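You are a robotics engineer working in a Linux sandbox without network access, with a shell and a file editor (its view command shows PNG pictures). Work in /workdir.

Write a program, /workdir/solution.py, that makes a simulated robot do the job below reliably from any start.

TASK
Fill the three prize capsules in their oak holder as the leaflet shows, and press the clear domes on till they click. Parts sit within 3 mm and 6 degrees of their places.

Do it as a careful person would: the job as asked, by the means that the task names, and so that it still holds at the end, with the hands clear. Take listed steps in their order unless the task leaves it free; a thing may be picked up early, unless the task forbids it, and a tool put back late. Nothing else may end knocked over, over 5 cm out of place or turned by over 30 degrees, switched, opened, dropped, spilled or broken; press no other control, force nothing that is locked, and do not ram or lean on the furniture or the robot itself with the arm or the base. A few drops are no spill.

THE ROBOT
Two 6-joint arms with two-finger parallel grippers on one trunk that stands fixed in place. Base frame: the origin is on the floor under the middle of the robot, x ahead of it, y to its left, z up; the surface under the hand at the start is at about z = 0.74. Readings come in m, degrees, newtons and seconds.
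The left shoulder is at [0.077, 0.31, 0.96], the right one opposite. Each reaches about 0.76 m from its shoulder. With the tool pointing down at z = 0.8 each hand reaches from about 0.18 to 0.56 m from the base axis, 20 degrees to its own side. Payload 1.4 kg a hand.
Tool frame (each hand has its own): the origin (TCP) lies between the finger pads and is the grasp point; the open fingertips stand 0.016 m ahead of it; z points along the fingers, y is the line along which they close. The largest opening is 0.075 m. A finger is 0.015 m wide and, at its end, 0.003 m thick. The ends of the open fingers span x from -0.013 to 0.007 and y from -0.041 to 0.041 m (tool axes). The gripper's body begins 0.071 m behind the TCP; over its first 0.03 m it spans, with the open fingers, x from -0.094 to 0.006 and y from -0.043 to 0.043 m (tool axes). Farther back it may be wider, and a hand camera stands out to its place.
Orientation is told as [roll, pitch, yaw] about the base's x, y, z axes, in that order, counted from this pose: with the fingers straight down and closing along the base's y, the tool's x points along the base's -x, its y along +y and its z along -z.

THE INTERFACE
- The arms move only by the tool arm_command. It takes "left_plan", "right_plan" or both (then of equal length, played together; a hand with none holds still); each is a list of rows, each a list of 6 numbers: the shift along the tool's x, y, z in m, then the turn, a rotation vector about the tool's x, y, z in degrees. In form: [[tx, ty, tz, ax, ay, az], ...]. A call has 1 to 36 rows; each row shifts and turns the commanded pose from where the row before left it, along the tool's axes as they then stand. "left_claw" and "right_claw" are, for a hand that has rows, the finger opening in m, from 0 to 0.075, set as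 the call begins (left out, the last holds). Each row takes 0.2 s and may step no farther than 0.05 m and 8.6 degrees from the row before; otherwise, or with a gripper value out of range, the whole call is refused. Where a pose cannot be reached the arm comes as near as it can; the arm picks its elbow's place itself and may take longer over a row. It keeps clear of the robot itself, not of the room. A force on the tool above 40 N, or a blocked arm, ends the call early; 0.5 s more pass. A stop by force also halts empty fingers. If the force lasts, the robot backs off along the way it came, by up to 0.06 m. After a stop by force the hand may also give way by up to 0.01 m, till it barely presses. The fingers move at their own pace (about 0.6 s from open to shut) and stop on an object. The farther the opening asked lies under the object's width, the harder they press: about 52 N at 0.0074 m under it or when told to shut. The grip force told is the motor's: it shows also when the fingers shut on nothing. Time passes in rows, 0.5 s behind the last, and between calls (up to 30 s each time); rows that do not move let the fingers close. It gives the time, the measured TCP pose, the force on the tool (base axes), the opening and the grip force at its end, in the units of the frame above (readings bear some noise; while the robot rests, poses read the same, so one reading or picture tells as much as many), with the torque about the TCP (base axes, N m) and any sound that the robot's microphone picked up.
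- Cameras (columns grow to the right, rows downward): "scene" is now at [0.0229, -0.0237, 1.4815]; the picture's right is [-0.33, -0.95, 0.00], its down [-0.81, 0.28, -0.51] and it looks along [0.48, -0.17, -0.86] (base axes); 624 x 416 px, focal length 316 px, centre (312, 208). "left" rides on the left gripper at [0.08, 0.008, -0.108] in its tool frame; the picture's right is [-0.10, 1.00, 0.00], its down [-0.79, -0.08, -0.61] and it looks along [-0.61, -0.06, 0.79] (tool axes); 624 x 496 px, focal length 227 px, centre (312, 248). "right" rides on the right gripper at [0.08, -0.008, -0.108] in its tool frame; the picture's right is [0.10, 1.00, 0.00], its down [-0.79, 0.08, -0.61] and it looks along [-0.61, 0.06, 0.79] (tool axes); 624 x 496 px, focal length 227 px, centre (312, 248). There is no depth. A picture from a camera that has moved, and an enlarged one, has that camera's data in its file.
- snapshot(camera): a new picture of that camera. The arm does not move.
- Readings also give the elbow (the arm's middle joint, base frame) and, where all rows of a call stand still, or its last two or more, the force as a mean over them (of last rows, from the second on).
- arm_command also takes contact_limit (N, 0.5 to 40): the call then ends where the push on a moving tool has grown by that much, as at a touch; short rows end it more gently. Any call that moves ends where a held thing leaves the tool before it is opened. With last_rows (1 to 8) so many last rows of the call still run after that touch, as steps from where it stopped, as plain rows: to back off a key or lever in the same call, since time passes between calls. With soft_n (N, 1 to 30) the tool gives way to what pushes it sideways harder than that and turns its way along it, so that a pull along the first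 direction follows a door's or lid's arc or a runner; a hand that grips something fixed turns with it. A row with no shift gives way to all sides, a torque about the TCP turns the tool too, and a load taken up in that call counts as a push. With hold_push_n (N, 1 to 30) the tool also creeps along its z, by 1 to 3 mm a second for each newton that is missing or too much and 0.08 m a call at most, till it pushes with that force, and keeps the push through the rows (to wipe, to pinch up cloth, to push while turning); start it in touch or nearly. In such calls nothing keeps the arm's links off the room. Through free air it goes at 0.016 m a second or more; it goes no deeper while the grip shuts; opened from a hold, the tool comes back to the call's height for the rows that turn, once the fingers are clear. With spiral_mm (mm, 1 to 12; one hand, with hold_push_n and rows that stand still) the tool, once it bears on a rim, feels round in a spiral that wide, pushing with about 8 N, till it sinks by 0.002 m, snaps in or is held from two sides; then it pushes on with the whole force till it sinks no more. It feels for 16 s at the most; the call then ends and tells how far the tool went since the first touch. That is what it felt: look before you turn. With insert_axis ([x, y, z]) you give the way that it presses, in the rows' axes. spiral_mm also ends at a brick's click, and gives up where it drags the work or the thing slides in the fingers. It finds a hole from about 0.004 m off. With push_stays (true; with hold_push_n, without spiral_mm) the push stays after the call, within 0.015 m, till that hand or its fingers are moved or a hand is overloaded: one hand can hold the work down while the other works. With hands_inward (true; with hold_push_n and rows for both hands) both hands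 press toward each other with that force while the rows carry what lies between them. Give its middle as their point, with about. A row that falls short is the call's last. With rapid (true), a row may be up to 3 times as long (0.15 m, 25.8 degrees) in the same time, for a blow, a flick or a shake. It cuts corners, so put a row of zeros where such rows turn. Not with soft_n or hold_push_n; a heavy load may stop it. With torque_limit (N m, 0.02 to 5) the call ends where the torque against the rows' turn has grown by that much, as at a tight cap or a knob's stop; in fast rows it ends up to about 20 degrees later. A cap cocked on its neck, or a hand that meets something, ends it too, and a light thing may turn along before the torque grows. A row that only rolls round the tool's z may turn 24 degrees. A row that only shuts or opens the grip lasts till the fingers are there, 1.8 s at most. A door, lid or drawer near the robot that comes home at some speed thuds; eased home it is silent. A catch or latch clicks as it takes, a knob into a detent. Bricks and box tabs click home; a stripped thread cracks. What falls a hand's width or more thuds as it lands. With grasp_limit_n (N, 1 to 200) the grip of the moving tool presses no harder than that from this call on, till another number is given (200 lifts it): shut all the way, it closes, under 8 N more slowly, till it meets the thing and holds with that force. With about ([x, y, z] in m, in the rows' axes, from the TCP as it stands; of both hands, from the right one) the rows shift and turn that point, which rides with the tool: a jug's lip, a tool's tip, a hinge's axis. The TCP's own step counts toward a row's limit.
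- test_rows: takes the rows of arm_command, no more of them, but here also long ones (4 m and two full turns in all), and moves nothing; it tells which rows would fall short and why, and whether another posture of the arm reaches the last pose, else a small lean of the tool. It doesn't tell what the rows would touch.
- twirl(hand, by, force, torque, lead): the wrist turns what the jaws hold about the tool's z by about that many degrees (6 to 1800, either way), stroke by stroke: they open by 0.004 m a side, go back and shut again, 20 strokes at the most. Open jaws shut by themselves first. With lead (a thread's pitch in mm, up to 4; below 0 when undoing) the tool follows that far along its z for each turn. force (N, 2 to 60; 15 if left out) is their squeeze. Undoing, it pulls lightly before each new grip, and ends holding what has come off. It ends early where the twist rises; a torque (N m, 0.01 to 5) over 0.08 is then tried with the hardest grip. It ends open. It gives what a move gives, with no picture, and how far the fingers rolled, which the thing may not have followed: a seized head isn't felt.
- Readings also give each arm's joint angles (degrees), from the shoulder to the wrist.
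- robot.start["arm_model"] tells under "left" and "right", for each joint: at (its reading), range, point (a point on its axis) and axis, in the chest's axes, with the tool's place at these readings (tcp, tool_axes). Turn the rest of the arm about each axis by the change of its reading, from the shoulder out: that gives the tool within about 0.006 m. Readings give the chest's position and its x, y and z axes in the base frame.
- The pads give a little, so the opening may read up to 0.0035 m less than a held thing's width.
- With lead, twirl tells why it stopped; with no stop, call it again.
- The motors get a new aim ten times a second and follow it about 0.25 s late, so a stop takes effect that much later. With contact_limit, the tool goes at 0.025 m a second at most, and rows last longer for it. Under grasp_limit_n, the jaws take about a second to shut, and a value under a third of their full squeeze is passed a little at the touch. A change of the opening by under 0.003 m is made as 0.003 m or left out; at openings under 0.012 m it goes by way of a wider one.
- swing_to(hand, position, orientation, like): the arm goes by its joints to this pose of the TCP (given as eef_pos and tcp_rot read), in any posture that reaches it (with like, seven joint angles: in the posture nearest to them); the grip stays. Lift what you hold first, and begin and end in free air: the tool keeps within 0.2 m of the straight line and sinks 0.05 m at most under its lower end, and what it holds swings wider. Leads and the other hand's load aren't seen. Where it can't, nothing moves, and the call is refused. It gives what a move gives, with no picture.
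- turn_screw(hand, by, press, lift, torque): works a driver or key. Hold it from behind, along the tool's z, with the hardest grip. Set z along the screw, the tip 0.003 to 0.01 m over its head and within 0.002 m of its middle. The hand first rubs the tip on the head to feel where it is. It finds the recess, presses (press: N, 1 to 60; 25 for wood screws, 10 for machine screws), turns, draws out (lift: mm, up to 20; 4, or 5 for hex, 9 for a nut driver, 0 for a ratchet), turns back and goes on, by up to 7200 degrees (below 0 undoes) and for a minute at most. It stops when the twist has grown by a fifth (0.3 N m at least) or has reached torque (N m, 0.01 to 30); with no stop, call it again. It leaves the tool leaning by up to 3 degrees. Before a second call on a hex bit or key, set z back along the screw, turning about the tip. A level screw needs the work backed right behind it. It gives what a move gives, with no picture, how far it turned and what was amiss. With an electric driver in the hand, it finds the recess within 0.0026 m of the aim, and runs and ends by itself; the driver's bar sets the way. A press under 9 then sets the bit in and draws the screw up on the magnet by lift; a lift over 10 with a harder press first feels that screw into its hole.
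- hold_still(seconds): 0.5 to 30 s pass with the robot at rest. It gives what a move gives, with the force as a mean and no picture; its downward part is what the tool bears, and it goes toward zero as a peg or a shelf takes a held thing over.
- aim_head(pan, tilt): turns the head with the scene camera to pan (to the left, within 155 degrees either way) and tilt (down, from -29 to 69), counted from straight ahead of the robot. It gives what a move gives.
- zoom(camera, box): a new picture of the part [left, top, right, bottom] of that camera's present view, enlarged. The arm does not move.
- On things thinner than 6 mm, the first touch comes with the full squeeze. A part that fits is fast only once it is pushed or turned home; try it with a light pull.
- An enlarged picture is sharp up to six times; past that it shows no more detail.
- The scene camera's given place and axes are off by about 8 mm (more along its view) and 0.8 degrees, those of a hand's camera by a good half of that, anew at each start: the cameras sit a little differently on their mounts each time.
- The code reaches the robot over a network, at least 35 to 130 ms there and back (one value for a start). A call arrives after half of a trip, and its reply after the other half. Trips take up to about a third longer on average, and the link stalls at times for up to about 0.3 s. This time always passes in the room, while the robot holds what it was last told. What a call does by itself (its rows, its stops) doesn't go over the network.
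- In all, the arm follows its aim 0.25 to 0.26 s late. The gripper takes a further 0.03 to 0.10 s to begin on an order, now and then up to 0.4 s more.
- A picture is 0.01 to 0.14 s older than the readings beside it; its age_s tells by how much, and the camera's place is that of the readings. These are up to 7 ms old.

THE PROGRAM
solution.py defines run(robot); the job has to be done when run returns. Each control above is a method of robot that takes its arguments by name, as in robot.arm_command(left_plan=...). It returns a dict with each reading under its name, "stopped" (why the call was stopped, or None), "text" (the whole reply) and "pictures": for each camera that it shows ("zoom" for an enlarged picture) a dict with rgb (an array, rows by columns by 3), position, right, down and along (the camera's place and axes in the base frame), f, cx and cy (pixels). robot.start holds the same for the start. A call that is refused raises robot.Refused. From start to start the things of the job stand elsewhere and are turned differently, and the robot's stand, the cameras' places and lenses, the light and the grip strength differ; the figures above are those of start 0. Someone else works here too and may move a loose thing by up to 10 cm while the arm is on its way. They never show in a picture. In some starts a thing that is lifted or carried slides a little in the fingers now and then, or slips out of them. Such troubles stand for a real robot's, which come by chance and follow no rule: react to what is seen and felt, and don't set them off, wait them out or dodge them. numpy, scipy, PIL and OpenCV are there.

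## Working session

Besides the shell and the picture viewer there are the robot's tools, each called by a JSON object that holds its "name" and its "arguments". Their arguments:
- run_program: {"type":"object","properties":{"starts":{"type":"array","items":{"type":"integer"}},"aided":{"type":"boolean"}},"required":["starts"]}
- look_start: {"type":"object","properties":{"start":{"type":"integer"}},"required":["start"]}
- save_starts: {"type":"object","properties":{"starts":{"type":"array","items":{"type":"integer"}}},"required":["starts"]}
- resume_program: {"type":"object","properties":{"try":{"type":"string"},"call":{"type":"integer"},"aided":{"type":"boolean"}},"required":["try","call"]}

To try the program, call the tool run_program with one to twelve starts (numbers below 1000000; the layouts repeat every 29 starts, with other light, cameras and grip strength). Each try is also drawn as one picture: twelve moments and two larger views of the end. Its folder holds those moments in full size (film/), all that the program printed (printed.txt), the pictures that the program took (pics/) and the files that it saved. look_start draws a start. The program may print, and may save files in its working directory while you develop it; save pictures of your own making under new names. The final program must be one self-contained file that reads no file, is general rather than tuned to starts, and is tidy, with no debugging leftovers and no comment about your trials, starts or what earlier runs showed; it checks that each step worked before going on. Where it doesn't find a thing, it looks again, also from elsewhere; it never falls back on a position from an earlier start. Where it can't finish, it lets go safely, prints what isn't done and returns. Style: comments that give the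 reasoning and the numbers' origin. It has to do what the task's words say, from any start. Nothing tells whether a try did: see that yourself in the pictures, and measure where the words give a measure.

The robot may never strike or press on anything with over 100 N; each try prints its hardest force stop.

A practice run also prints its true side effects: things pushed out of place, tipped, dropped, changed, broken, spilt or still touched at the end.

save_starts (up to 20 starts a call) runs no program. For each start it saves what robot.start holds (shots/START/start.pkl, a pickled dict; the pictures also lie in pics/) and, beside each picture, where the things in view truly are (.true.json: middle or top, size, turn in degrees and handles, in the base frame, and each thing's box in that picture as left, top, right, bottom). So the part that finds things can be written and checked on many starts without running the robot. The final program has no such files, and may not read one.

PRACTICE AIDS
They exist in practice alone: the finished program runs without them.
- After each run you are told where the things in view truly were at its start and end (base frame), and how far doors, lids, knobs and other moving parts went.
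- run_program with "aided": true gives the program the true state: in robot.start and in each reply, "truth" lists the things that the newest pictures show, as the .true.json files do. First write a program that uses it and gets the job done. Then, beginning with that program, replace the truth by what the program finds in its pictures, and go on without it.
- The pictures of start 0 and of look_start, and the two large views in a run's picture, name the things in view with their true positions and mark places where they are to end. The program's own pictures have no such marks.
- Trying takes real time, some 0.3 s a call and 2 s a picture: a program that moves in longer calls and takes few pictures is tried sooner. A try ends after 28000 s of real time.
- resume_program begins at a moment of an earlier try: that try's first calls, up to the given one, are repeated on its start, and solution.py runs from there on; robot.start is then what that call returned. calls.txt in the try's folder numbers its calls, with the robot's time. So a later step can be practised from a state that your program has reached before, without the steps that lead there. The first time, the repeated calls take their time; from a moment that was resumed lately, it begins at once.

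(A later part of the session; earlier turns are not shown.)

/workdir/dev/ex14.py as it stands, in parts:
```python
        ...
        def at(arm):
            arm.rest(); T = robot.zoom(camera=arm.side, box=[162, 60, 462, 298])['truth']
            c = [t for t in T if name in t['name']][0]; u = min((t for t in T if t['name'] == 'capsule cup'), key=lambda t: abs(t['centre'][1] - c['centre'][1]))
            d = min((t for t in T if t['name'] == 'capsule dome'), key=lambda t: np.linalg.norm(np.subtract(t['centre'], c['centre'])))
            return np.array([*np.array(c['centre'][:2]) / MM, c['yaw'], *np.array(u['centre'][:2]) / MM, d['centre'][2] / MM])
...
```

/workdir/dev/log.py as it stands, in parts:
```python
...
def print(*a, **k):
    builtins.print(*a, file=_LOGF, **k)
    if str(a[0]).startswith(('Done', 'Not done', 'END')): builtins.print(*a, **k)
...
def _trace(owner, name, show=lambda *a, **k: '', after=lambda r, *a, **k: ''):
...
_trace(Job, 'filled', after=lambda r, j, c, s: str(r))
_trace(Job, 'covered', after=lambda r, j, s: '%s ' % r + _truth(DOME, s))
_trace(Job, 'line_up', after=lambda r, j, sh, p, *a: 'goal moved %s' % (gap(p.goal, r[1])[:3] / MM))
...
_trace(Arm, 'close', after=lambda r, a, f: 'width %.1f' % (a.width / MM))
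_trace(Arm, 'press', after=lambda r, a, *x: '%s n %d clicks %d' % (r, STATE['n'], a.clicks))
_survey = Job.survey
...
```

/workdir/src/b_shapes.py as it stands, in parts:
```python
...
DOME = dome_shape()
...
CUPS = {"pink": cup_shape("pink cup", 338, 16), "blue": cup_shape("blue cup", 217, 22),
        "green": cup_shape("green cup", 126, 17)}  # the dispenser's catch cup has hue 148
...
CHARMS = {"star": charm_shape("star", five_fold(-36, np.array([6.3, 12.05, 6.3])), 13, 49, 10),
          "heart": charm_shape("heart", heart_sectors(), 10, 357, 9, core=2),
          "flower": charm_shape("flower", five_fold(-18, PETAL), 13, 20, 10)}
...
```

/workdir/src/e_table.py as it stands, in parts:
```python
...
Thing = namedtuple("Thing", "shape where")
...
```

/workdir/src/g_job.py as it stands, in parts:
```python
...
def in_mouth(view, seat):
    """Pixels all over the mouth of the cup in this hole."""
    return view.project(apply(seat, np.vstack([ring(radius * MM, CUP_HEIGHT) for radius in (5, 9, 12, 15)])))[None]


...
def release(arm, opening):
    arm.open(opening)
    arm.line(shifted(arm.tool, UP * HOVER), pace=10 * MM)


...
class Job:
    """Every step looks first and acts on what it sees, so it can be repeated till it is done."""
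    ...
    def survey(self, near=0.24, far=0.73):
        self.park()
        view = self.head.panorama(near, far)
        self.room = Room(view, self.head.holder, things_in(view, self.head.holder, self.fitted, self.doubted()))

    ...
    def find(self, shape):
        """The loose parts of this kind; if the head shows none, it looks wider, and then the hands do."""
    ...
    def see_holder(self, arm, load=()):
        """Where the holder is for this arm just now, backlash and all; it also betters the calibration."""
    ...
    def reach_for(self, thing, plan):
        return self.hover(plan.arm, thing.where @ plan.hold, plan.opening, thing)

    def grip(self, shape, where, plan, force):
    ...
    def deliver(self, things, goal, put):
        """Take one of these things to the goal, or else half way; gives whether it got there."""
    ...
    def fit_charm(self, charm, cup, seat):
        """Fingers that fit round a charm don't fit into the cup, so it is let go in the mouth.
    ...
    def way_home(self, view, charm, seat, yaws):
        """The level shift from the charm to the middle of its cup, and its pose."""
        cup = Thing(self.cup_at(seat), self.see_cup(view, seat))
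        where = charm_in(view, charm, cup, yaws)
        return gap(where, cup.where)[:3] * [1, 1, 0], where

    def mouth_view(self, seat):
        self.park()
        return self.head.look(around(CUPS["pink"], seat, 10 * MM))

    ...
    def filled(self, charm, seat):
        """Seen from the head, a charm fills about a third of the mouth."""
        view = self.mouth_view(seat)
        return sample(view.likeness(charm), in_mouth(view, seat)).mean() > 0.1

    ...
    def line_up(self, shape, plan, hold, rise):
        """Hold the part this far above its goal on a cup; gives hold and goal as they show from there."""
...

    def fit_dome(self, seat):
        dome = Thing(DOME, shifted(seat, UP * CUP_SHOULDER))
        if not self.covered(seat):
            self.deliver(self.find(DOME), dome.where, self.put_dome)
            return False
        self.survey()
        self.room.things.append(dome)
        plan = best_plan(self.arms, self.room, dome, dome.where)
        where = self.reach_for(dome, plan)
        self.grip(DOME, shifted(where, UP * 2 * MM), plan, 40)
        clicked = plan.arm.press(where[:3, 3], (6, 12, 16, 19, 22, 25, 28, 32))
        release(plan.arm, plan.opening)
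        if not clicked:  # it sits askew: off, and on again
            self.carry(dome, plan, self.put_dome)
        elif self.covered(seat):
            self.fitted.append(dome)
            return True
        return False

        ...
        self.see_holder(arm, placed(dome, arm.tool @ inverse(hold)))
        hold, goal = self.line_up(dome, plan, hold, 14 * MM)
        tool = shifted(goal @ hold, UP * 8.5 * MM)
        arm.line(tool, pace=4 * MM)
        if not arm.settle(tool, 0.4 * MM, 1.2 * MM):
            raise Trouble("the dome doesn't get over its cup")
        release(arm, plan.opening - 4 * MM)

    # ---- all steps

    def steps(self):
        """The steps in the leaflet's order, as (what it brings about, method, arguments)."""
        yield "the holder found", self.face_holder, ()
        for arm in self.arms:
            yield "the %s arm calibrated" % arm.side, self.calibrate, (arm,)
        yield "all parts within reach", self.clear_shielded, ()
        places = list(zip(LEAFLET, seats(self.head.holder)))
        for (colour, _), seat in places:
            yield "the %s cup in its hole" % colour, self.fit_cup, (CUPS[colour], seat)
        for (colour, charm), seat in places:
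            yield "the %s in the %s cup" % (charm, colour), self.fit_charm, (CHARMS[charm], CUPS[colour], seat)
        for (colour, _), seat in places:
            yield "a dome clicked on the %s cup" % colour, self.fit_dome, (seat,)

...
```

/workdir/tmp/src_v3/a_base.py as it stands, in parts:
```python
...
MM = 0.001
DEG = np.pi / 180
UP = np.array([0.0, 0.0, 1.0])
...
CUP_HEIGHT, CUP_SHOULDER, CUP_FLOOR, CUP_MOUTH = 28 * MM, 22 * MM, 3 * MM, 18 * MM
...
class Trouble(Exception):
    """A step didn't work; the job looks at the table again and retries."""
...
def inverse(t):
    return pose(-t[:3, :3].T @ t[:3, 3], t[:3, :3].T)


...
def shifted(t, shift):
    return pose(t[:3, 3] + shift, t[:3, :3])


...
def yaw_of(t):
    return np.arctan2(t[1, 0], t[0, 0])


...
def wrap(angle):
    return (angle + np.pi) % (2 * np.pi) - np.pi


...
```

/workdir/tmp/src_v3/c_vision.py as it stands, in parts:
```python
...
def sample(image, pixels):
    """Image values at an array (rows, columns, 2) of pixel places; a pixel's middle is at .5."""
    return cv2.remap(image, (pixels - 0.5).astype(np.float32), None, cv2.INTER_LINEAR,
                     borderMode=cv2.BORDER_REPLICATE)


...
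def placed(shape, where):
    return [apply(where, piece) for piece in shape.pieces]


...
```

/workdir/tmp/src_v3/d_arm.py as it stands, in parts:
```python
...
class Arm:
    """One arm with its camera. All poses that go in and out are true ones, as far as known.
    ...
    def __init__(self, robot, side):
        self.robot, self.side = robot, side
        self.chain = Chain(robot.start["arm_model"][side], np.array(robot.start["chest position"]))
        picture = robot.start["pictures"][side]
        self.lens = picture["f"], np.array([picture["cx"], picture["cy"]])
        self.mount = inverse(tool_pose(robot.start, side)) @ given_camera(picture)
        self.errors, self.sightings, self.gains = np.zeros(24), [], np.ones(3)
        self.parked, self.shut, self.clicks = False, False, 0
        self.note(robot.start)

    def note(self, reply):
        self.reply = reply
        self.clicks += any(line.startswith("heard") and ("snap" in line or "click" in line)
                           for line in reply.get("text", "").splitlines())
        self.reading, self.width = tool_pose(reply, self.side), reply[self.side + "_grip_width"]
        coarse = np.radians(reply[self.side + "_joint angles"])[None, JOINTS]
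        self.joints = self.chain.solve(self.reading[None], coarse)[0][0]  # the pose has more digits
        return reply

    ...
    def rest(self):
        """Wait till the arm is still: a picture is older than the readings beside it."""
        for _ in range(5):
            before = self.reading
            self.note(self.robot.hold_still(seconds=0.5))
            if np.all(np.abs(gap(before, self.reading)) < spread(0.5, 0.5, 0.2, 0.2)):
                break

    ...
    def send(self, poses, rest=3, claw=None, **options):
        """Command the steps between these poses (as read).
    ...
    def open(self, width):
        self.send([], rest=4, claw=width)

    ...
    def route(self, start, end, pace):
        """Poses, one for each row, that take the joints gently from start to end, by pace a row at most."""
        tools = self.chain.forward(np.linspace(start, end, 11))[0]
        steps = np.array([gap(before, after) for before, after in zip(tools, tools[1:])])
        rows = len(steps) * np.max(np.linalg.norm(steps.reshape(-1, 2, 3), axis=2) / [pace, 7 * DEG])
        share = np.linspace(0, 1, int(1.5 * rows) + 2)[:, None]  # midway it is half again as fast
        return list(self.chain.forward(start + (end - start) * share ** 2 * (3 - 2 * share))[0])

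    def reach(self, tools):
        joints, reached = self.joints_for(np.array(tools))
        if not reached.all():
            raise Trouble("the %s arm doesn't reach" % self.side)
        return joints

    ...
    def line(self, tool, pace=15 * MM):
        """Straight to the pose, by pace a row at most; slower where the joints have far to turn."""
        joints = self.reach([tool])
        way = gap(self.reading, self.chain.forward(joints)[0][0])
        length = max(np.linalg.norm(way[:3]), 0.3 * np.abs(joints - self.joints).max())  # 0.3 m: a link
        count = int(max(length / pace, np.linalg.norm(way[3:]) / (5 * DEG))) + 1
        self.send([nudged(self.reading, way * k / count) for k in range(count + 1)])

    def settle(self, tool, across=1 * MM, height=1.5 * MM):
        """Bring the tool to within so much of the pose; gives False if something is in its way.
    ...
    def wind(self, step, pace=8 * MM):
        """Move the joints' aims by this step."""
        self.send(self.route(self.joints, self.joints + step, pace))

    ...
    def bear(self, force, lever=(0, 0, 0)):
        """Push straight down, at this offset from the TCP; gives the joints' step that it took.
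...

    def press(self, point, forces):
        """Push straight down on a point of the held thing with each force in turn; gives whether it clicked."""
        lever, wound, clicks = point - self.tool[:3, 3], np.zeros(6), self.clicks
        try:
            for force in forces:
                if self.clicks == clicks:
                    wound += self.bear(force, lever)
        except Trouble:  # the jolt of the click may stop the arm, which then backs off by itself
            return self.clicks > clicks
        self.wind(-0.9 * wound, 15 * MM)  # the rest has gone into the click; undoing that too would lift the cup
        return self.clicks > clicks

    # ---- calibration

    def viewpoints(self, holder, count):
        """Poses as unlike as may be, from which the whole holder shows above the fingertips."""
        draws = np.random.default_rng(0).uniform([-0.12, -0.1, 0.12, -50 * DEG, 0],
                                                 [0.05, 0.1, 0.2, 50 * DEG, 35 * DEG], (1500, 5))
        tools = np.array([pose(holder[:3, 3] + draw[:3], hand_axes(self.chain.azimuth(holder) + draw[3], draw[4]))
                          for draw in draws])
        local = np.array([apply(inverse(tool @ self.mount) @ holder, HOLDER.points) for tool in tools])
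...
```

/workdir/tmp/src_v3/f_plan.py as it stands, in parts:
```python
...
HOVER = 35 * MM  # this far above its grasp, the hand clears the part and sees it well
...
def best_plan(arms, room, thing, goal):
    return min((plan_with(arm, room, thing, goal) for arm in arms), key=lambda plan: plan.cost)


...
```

```bash
cd /workdir && python3 - <<'E'
def sub(f,a,b):
    s=open(f).read(); assert s.count(a)==1,(f,a,s.count(a)); open(f,'w').write(s.replace(a,b))
g='src/g_job.py'; s=open(g).read()
a=s.index('    def fit_dome(self, seat):'); b=s.index('    # ---- all steps')
s=s[:a]+'''    def fit_dome(self, charm, cup, seat):
        dome = Thing(DOME, shifted(seat, UP * CUP_SHOULDER))
        covered = self.covered(seat)
        if covered and not any(arm.clicked for arm in self.arms):
            self.press_dome(dome)
            return False
        for arm in self.arms:
            arm.clicked = False
        if covered:
            self.fitted.append(dome)
        elif self.still_home(charm, seat) or self.fit_charm(charm, cup, seat):
            self.deliver(self.find(DOME), dome.where, self.put_dome)
        return covered

    def covered(self, seat):
        """A dome is milky: it takes the chroma in the mouth from about 0.6 down to 0.1."""
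        view = self.mouth_view(seat)
        return np.median(sample(view.chroma, in_mouth(view, seat))) < 0.33

    def still_home(self, charm, seat):
        """A last look at the charm, as nothing can be put right under a dome."""
        if not self.filled(charm, seat):
            return False
        way, where = self.way_home(self.mouth_view(seat), charm, seat, range(-15, 16))
        return np.linalg.norm(way) < 2.2 * MM and abs(wrap(yaw_of(where) - yaw_of(seat))) < 4.5 * DEG

    def put_dome(self, dome, plan):
        hold = self.bring(dome, plan)
        self.see_holder(plan.arm, placed(dome, plan.arm.tool @ inverse(hold)))
        self.drop_dome(plan, hold, 14 * MM)

    def drop_dome(self, plan, hold, rise):
        """Held, a dome jams on the spigot's edge; let go just above it, it slides on by itself."""
        arm = plan.arm
        hold, goal = self.line_up(DOME, plan, hold, rise)
        tool = shifted(goal @ hold, UP * 8.5 * MM)
        arm.line(tool, pace=4 * MM)
        if not arm.settle(tool, 0.4 * MM, 1.2 * MM):
            raise Trouble("the dome doesn't get over its cup")
        release(arm, plan.opening - 4 * MM)

    def press_dome(self, dome):
        """Push fits go home under 6 to 30 N; the grip has to be firm enough to pass that on."""
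        self.survey()
        self.room.things.append(dome)
        plan = best_plan(self.arms, self.room, dome, dome.where)._replace(goal=dome.where)
        where = self.reach_for(dome, plan)
        self.grip(DOME, shifted(where, UP * 2 * MM), plan, 40)
        plan.arm.press(where[:3, 3], (6, 12, 16, 19, 22, 25, 28, 32))
        if plan.arm.clicked:
            release(plan.arm, plan.opening)
        else:  # it sits askew: up and on again, but by less than the hole's depth, as the cup may come along
            self.drop_dome(plan, plan.hold, 8 * MM)

'''+s[b:]
open(g,'w').write(s)
sub(g,'''        for (colour, _), seat in places:
            yield "a dome clicked on the %s cup" % colour, self.fit_dome, (seat,)''','''        for (colour, charm), seat in places:
            yield "a dome clicked on the %s cup" % colour, self.fit_dome, (CHARMS[charm], CUPS[colour], seat)''')
d='src/d_arm.py'
sub(d,'''self.parked, self.shut, self.clicks = False, False, 0''','''self.parked = self.shut = self.clicked = False''')
sub(d,'''        self.clicks += any(line.startswith("heard") and ("snap" in line or "click" in line)
                           for line''','''        self.clicked |= any(line.startswith("heard") and ("snap" in line or "click" in line)
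                            for line''')
s=open(d).read(); a=s.index('    def press(self'); b=s.index('    # ---- calibration')
s=s[:a]+'''    def press(self, point, forces):
        """Push straight down on a point of the held thing with each force in turn, till it clicks."""
        lever, wound = point - self.tool[:3, 3], np.zeros(6)
        try:
            for force in forces:
                if not self.clicked:
                    wound += self.bear(force, lever)
        except Trouble:  # the jolt of the click may stop the arm, which then backs off by itself
            return
        self.wind(-0.9 * wound, 15 * MM)  # the rest has gone into the click; undoing that too would lift the cup

'''+s[b:]
open(d,'w').write(s)
sub('dev/log.py',"'%s n %d clicks %d' % (r, STATE['n'], a.clicks))","'n %d clicked %d' % (STATE['n'], a.clicked))")
sub('dev/log.py',"_trace(Job, 'covered'","_trace(Job, 'still_home', after=lambda r, j, c, s: str(r))\n_trace(Job, 'covered'")
E
cat > dev/ex15.py <<'E'

# forced slips: each part is let go once, somewhere on its way
_rng = np.random.default_rng(); _slipped = {}; _bring = Job.bring; _sweep = Arm.sweep
def bring(j, shape, plan, rise=HOVER):
    key = shape.name + str(len([t for t in j.fitted if t.shape is DOME]))
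    if key not in _slipped and any(k in shape.name for k in KINDS):
        _slipped[key] = 1; STATE['slip'] = shape
    return _bring(j, shape, plan, rise)
def sweep(arm, tool, pace=35 * MM, **o):
    shape = STATE.pop('slip', None)
    if shape is None: return _sweep(arm, tool, pace, **o)
    poses = arm.route(arm.joints, arm.reach([tool])[0], pace); n = _rng.integers(1, len(poses))
    arm.send(poses[:n + 1]); at = arm.tool[:3, 3]; arm.open(arm.width + 6 * MM); arm.rest()
    T = arm.robot.snapshot(camera='scene')['truth'] + arm.robot.snapshot(camera=arm.side)['truth']
    T = [t for t in T if shape.name.split()[-1] in t['name']]
    t = min(T, key=lambda t: np.linalg.norm(np.array(t['centre'][:2]) - at[:2])) if T else None
    print('SLIP', shape.name, 'from', at / MM, '->', t and (t['centre'], t['tilt']))
    raise Trouble('forced slip')
Job.bring, Arm.sweep = bring, sweep
KINDS = ('cup', 'star', 'heart', 'flower', 'dome')
E
dev/build.sh dev/log.py dev/ex15.py
```

```text
(no output)
```

{"name": "run_program", "arguments": {"starts": [29,30,31], "aided": true}}

```text
start 29: the program ran to its end; ended at 885 s after 454 calls; force stops 0; side effects: none; picture: runs/048_start29/film.png
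truly, at the start (base frame, m): capsule cup middle [0.637, 0.135, 0.754], turned -1.0 degrees; puffy star charm middle [0.46, -0.048, 0.746], turned -119.0 degrees; capsule cup middle [0.448, 0.219, 0.754], turned 127.0 degrees; puffy heart charm middle [0.39, 0.09, 0.746], turned 45.0 degrees; capsule cup middle [0.554, 0.163, 0.754], turned -105.0 degrees; puffy flower charm middle [0.524, 0.231, 0.746], turned -58.0 degrees; capsule dome middle [0.516, -0.4, 0.754], turned -139.0 degrees; capsule dome middle [0.659, -0.34, 0.754], turned -102.0 degrees; capsule dome middle [0.326, -0.2, 0.754], turned -52.0 degrees; gumball bead middle [0.475, 0.445, 0.764], turned -90.0 degrees; gumball bead middle [0.475, 0.495, 0.764], turned -90.0 degrees; gumball bead middle [0.475, 0.395, 0.764], turned -90.0 degrees; bead rest middle [0.475, 0.445, 0.747], turned -90.0 degrees; dispenser tube middle [0.555, 0.345, 0.781], turned -90.0 degrees; dispenser lid middle [0.555, 0.42, 0.746], turned -90.0 degrees; catch cup middle [0.555, 0.495, 0.749], turned -90.0 degrees
truly, at the end (base frame, m): capsule cup middle [0.511, 0.044, 0.765], turned -13.0 degrees; puffy star charm middle [0.511, 0.04, 0.764], turned 176.0 degrees; capsule cup middle [0.509, -0.031, 0.765], turned -124.0 degrees; puffy heart charm middle [0.39, 0.09, 0.746], turned 45.0 degrees; capsule cup middle [0.511, -0.106, 0.765], turned -123.0 degrees; puffy flower charm middle [0.524, 0.231, 0.746], turned -58.0 degrees; capsule dome middle [0.516, -0.4, 0.754], turned -139.0 degrees; capsule dome middle [0.659, -0.34, 0.754], turned -102.0 degrees; capsule dome middle [0.326, -0.2, 0.754], turned -52.0 degrees; gumball bead middle [0.475, 0.495, 0.764], turned -90.0 degrees; gumball bead middle [0.475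, 0.445, 0.764], turned -90.0 degrees; bead rest middle [0.475, 0.445, 0.747], turned -90.0 degrees; gumball bead middle [0.475, 0.395, 0.764], turned -90.0 degrees; catch cup middle [0.555, 0.495, 0.749], turned -90.0 degrees; dispenser lid middle [0.555, 0.42, 0.746], turned -90.0 degrees; dispenser tube middle [0.555, 0.345, 0.781], turned -90.0 degrees
Not done: the star in the pink cup, and what comes after it.
END calls 454 t 884.7 cpu 61

start 30: the program ran to its end; ended at 698 s after 293 calls; force stops 0; side effects: none; picture: runs/048_start30/film.png
truly, at the start (base frame, m): capsule cup middle [0.278, 0.215, 0.754], turned 48.0 degrees; puffy star charm middle [0.59, 0.282, 0.746], turned 76.0 degrees; capsule cup middle [0.422, 0.224, 0.754], turned 36.0 degrees; puffy heart charm middle [0.385, -0.135, 0.746], turned 124.0 degrees; capsule cup middle [0.571, 0.404, 0.754], turned -153.0 degrees; puffy flower charm middle [0.473, 0.36, 0.746], turned 7.0 degrees; capsule dome middle [0.339, 0.066, 0.754], turned 111.0 degrees; capsule dome middle [0.563, -0.272, 0.754], turned -7.0 degrees; capsule dome middle [0.538, -0.083, 0.754], turned -39.0 degrees; gumball bead middle [0.425, 0.495, 0.764], turned -90.0 degrees; dispenser tube middle [0.505, 0.445, 0.781], turned -90.0 degrees; puffy butterfly charm middle [0.551, 0.04, 0.746], turned -78.0 degrees; gumball bead middle [0.425, 0.545, 0.764], turned -90.0 degrees; bead rest middle [0.425, 0.545, 0.747], turned -90.0 degrees; dispenser lid middle [0.505, 0.52, 0.746], turned -90.0 degrees; gumball bead middle [0.425, 0.595, 0.764], turned -90.0 degrees
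truly, at the end (base frame, m): capsule cup middle [0.327, -0.024, 0.754], turned 120.0 degrees; puffy star charm middle [0.59, 0.282, 0.746], turned 76.0 degrees; capsule cup middle [0.422, 0.224, 0.754], turned 36.0 degrees; puffy heart charm middle [0.385, -0.135, 0.746], turned 124.0 degrees; capsule cup middle [0.571, 0.404, 0.754], turned -153.0 degrees; puffy flower charm middle [0.473, 0.36, 0.746], turned 7.0 degrees; capsule dome middle [0.339, 0.066, 0.754], turned 111.0 degrees; capsule dome middle [0.563, -0.272, 0.754], turned -7.0 degrees; capsule dome middle [0.538, -0.083, 0.754], turned -39.0 degrees; gumball bead middle [0.425, 0.495, 0.764], turned -90.0 degrees; gumball bead middle [0.425, 0.545, 0.764], turned -90.0 degrees; gumball bead middle [0.425, 0.595, 0.764], turned -90.0 degrees; bead rest middle [0.425, 0.545, 0.747], turned -90.0 degrees; dispenser tube middle [0.505, 0.445, 0.781], turned -90.0 degrees; dispenser lid middle [0.505, 0.52, 0.746], turned -90.0 degrees; catch cup middle [0.505, 0.595, 0.749], turned -90.0 degrees
Not done: the pink cup in its hole, and what comes after it.
END calls 293 t 697.7 cpu 118

start 31: the program ran to its end; ended at 888 s after 476 calls; force stops 0; side effects: none; picture: runs/048_start31/film.png
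truly, at the start (base frame, m): capsule cup middle [0.48, 0.258, 0.754], turned -154.0 degrees; capsule cup middle [0.425, 0.371, 0.754], turned -136.0 degrees; puffy heart charm middle [0.375, 0.146, 0.746], turned 9.0 degrees; capsule cup middle [0.64, 0.143, 0.754], turned -78.0 degrees; puffy flower charm middle [0.385, -0.111, 0.746], turned -123.0 degrees; capsule dome middle [0.542, -0.018, 0.754], turned -100.0 degrees; capsule dome middle [0.375, -0.225, 0.754], turned 42.0 degrees; capsule dome middle [0.519, -0.107, 0.754], turned -122.0 degrees; dispenser tube middle [0.505, 0.445, 0.781], turned -90.0 degrees; gumball bead middle [0.425, 0.495, 0.764], turned -90.0 degrees; puffy butterfly charm middle [0.551, 0.04, 0.746], turned -78.0 degrees; gumball bead middle [0.425, 0.545, 0.764], turned -90.0 degrees; bead rest middle [0.425, 0.545, 0.747], turned -90.0 degrees; dispenser lid middle [0.505, 0.52, 0.746], turned -90.0 degrees; gumball bead middle [0.425, 0.595, 0.764], turned -90.0 degrees
truly, at the end (base frame, m): capsule cup middle [0.459, 0.145, 0.765], turned -167.0 degrees; puffy star charm middle [0.457, 0.148, 0.765], turned -97.0 degrees; capsule cup middle [0.459, 0.07, 0.765], turned -110.0 degrees; puffy heart charm middle [0.375, 0.146, 0.746], turned 9.0 degrees; capsule cup middle [0.46, -0.006, 0.765], turned -75.0 degrees; puffy flower charm middle [0.385, -0.111, 0.746], turned -123.0 degrees; capsule dome middle [0.542, -0.018, 0.754], turned -100.0 degrees; capsule dome middle [0.375, -0.225, 0.754], turned 42.0 degrees; capsule dome middle [0.519, -0.107, 0.754], turned -122.0 degrees; gumball bead middle [0.425, 0.545, 0.764], turned -90.0 degrees; gumball bead middle [0.425, 0.495, 0.764], turned -90.0 degrees; gumball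 bead middle [0.425, 0.595, 0.764], turned -90.0 degrees; bead rest middle [0.425, 0.545, 0.747], turned -90.0 degrees; dispenser tube middle [0.505, 0.445, 0.781], turned -90.0 degrees; dispenser lid middle [0.505, 0.52, 0.746], turned -90.0 degrees; catch cup middle [0.505, 0.595, 0.749], turned -90.0 degrees
Not done: the star in the pink cup, and what comes after it.
END calls 476 t 888.3 cpu 72
```

```bash
cd /workdir; for r in runs/048*; do echo $r; grep -E "SLIP|Trying|EXC|set_down|settle -> False|one" $r/log.txt | grep -v "snap\|forced slip" | cut -c1-150 | uniq -c; done
```

```text
runs/048_start29
      1 SLIP pink cup from [607.6 107.3 809.2] -> ([0.614, 0.11, 0.754], 0)
      1 SLIP green cup from [513.6  64.6 844.4] -> ([0.51, 0.045, 0.765], 0)
      1    !! call 153 arm_command stopped in row 4 (left hand): the held thing left the tool; the commanded pose is now the measured one ['stopped in row 4 (
      1 Trying again: the left arm was stopped: stopped in row 4 (left hand): the held thing left the tool; the commanded pose is now the measured one
      1    !! call 178 arm_command stopped in row 5 (left hand): the held thing left the tool; the commanded pose is now the measured one ['stopped in row 5 (
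      1 Trying again: the left arm was stopped: stopped in row 5 (left hand): the held thing left the tool; the commanded pose is now the measured one
      1 SLIP blue cup from [513.9 -99.  844.4] -> ([0.511, -0.106, 0.765], 0)
      1 SLIP star from [505.5  25.  820.3] -> ([0.509, 0.04, 0.764], 90)
      1    settle -> False n 4 miss [-0.6 -0.5 -6.2 -0.  -0.1 -0.1] F [-1.8, 0.3, 3.8]
      1 Trying again: the fingertips don't get to the star
      1    settle -> False n 4 miss [-1.   1.4 -6.5 -0.2 -0.1 -0. ] F [-1.5, 0.5, 1.7]
      1 Trying again: the fingertips don't get to the star
      1    settle -> False n 4 miss [ 1.  -0.9 -5.4  0.   0.  -0.2] F [-0.7, -0.4, 3.0]
      1 Trying again: the fingertips don't get to the star
      1    settle -> False n 4 miss [-0.2  0.3 -7.1 -0.1 -0.1 -0. ] F [-2.1, 2.0, 2.3]
      1 Trying again: the fingertips don't get to the star
      1    settle -> False n 4 miss [-2.2  1.3 -7.4 -0.1  0.1  0.1] F [-1.7, 0.6, 1.7]
      1 Trying again: the fingertips don't get to the star
      1    settle -> False n 4 miss [-1.4 -0.5 -6.9 -0.  -0.1  0.1] F [-2.0, 0.6, 1.8]
      1 Trying again: the fingertips don't get to the star
      1    settle -> False n 4 miss [-1.2 -0.1 -7.2  0.   0.2 -0. ] F [-2.2, 1.2, 0.8]
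      1 Trying again: the fingertips don't get to the star
      1    settle -> False n 4 miss [-0.  -0.1 -6.9  0.  -0.1 -0. ] F [-1.3, 0.7, 5.5]
      1 Trying again: the fingertips don't get to the star
      1    settle -> False n 4 miss [ 0.4  0.4 -6.3 -0.1 -0.2  0. ] F [-0.9, 2.1, 2.3]
      1 Trying again: the fingertips don't get to the star
      1    settle -> False n 4 miss [ 0.3 -0.2 -5.9 -0.  -0.1 -0. ] F [-2.8, 0.7, 2.9]
      1 Trying again: the fingertips don't get to the star
      1    settle -> False n 4 miss [ 0.3 -0.5 -6.   0.  -0.2  0.1] F [-2.7, 1.3, 5.4]
      1 Trying again: the fingertips don't get to the star
      1 Not done: the star in the pink cup, and what comes after it.
runs/048_start30
      1 SLIP pink cup from [409.7 166.3 826.2] -> ([0.422, 0.224, 0.754], 0)
      1 Trying again: the pink cup isn't in the hand as it should be
      2 Trying again: the pink cup isn't where the head saw it
      8 Trying again: no pink cup shows
      1 Not done: the pink cup in its hole, and what comes after it.
runs/048_start31
      1 SLIP pink cup from [475.8 247.1 800.7] -> ([0.457, 0.241, 0.754], 0)
      1 SLIP green cup from [474.5 217.6 837.1] -> ([0.482, 0.225, 0.754], 0)
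      1 SLIP blue cup from [586.   72.8 842.2] -> ([0.611, 0.091, 0.754], 0)
      1 SLIP star from [468.2 134.2 819.4] -> ([0.457, 0.144, 0.763], 90)
      1    settle -> False n 4 miss [-3.2  2.4 -2.7 -0.4 -0.7  0.2] F [0.4, 0.0, 1.7]
      1 Trying again: the fingertips don't get to the star
      1    settle -> False n 3 miss [-7.2  4.  -6.5  0.1  0.   0.1] F [-1.4, 0.0, 0.8]
      1 Trying again: the fingertips don't get to the star
      1    settle -> False n 3 miss [-8.3  3.7 -6.1  0.1  0.1 -0.1] F [0.1, -0.2, 0.8]
      1 Trying again: the fingertips don't get to the star
      1    settle -> False n 3 miss [-7.3  4.4 -7.6  0.2 -0.2  0.1] F [-0.4, 0.5, 2.5]
      1 Trying again: the fingertips don't get to the star
      1    settle -> False n 3 miss [-7.5  3.4 -5.7  0.2 -0.   0.2] F [-0.5, 0.4, 1.0]
      1 Trying again: the fingertips don't get to the star
      1    settle -> False n 3 miss [-7.7  4.1 -4.4  0.3  0.2  0. ] F [-0.3, 0.6, 1.6]
      1 Trying again: the fingertips don't get to the star
      1    settle -> False n 5 miss [-5.   2.3 -1.5 -0.5 -0.9 -0. ] F [-0.6, 0.7, 0.5]
      1 Trying again: the fingertips don't get to the star
      1    settle -> False n 8 miss [-3.1  1.7 -1.  -0.7 -1.6  0.1] F [0.0, 0.7, 0.1]
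      1    settle -> False n 4 miss [-5.6  1.3 -5.3 -0.2 -0.2 -0.1] F [-0.4, -0.1, 1.9]
      1 Trying again: the fingertips don't get to the star
      1    settle -> False n 4 miss [-6.8  4.4 -4.4 -0.1 -0.6 -0.1] F [-1.6, 0.1, 2.0]
      1 Trying again: the fingertips don't get to the star
      1    settle -> False n 4 miss [-6.   2.7 -1.6 -0.1 -0.8  0.1] F [-0.3, -0.3, 1.4]
      1 Trying again: the fingertips don't get to the star
      1    settle -> False n 8 miss [-3.7  2.6 -0.6 -0.4 -1.2 -0.1] F [0.3, 0.5, 0.4]
      1 Trying again: the fingertips don't get to the star
      1 Not done: the star in the pink cup, and what comes after it.
```

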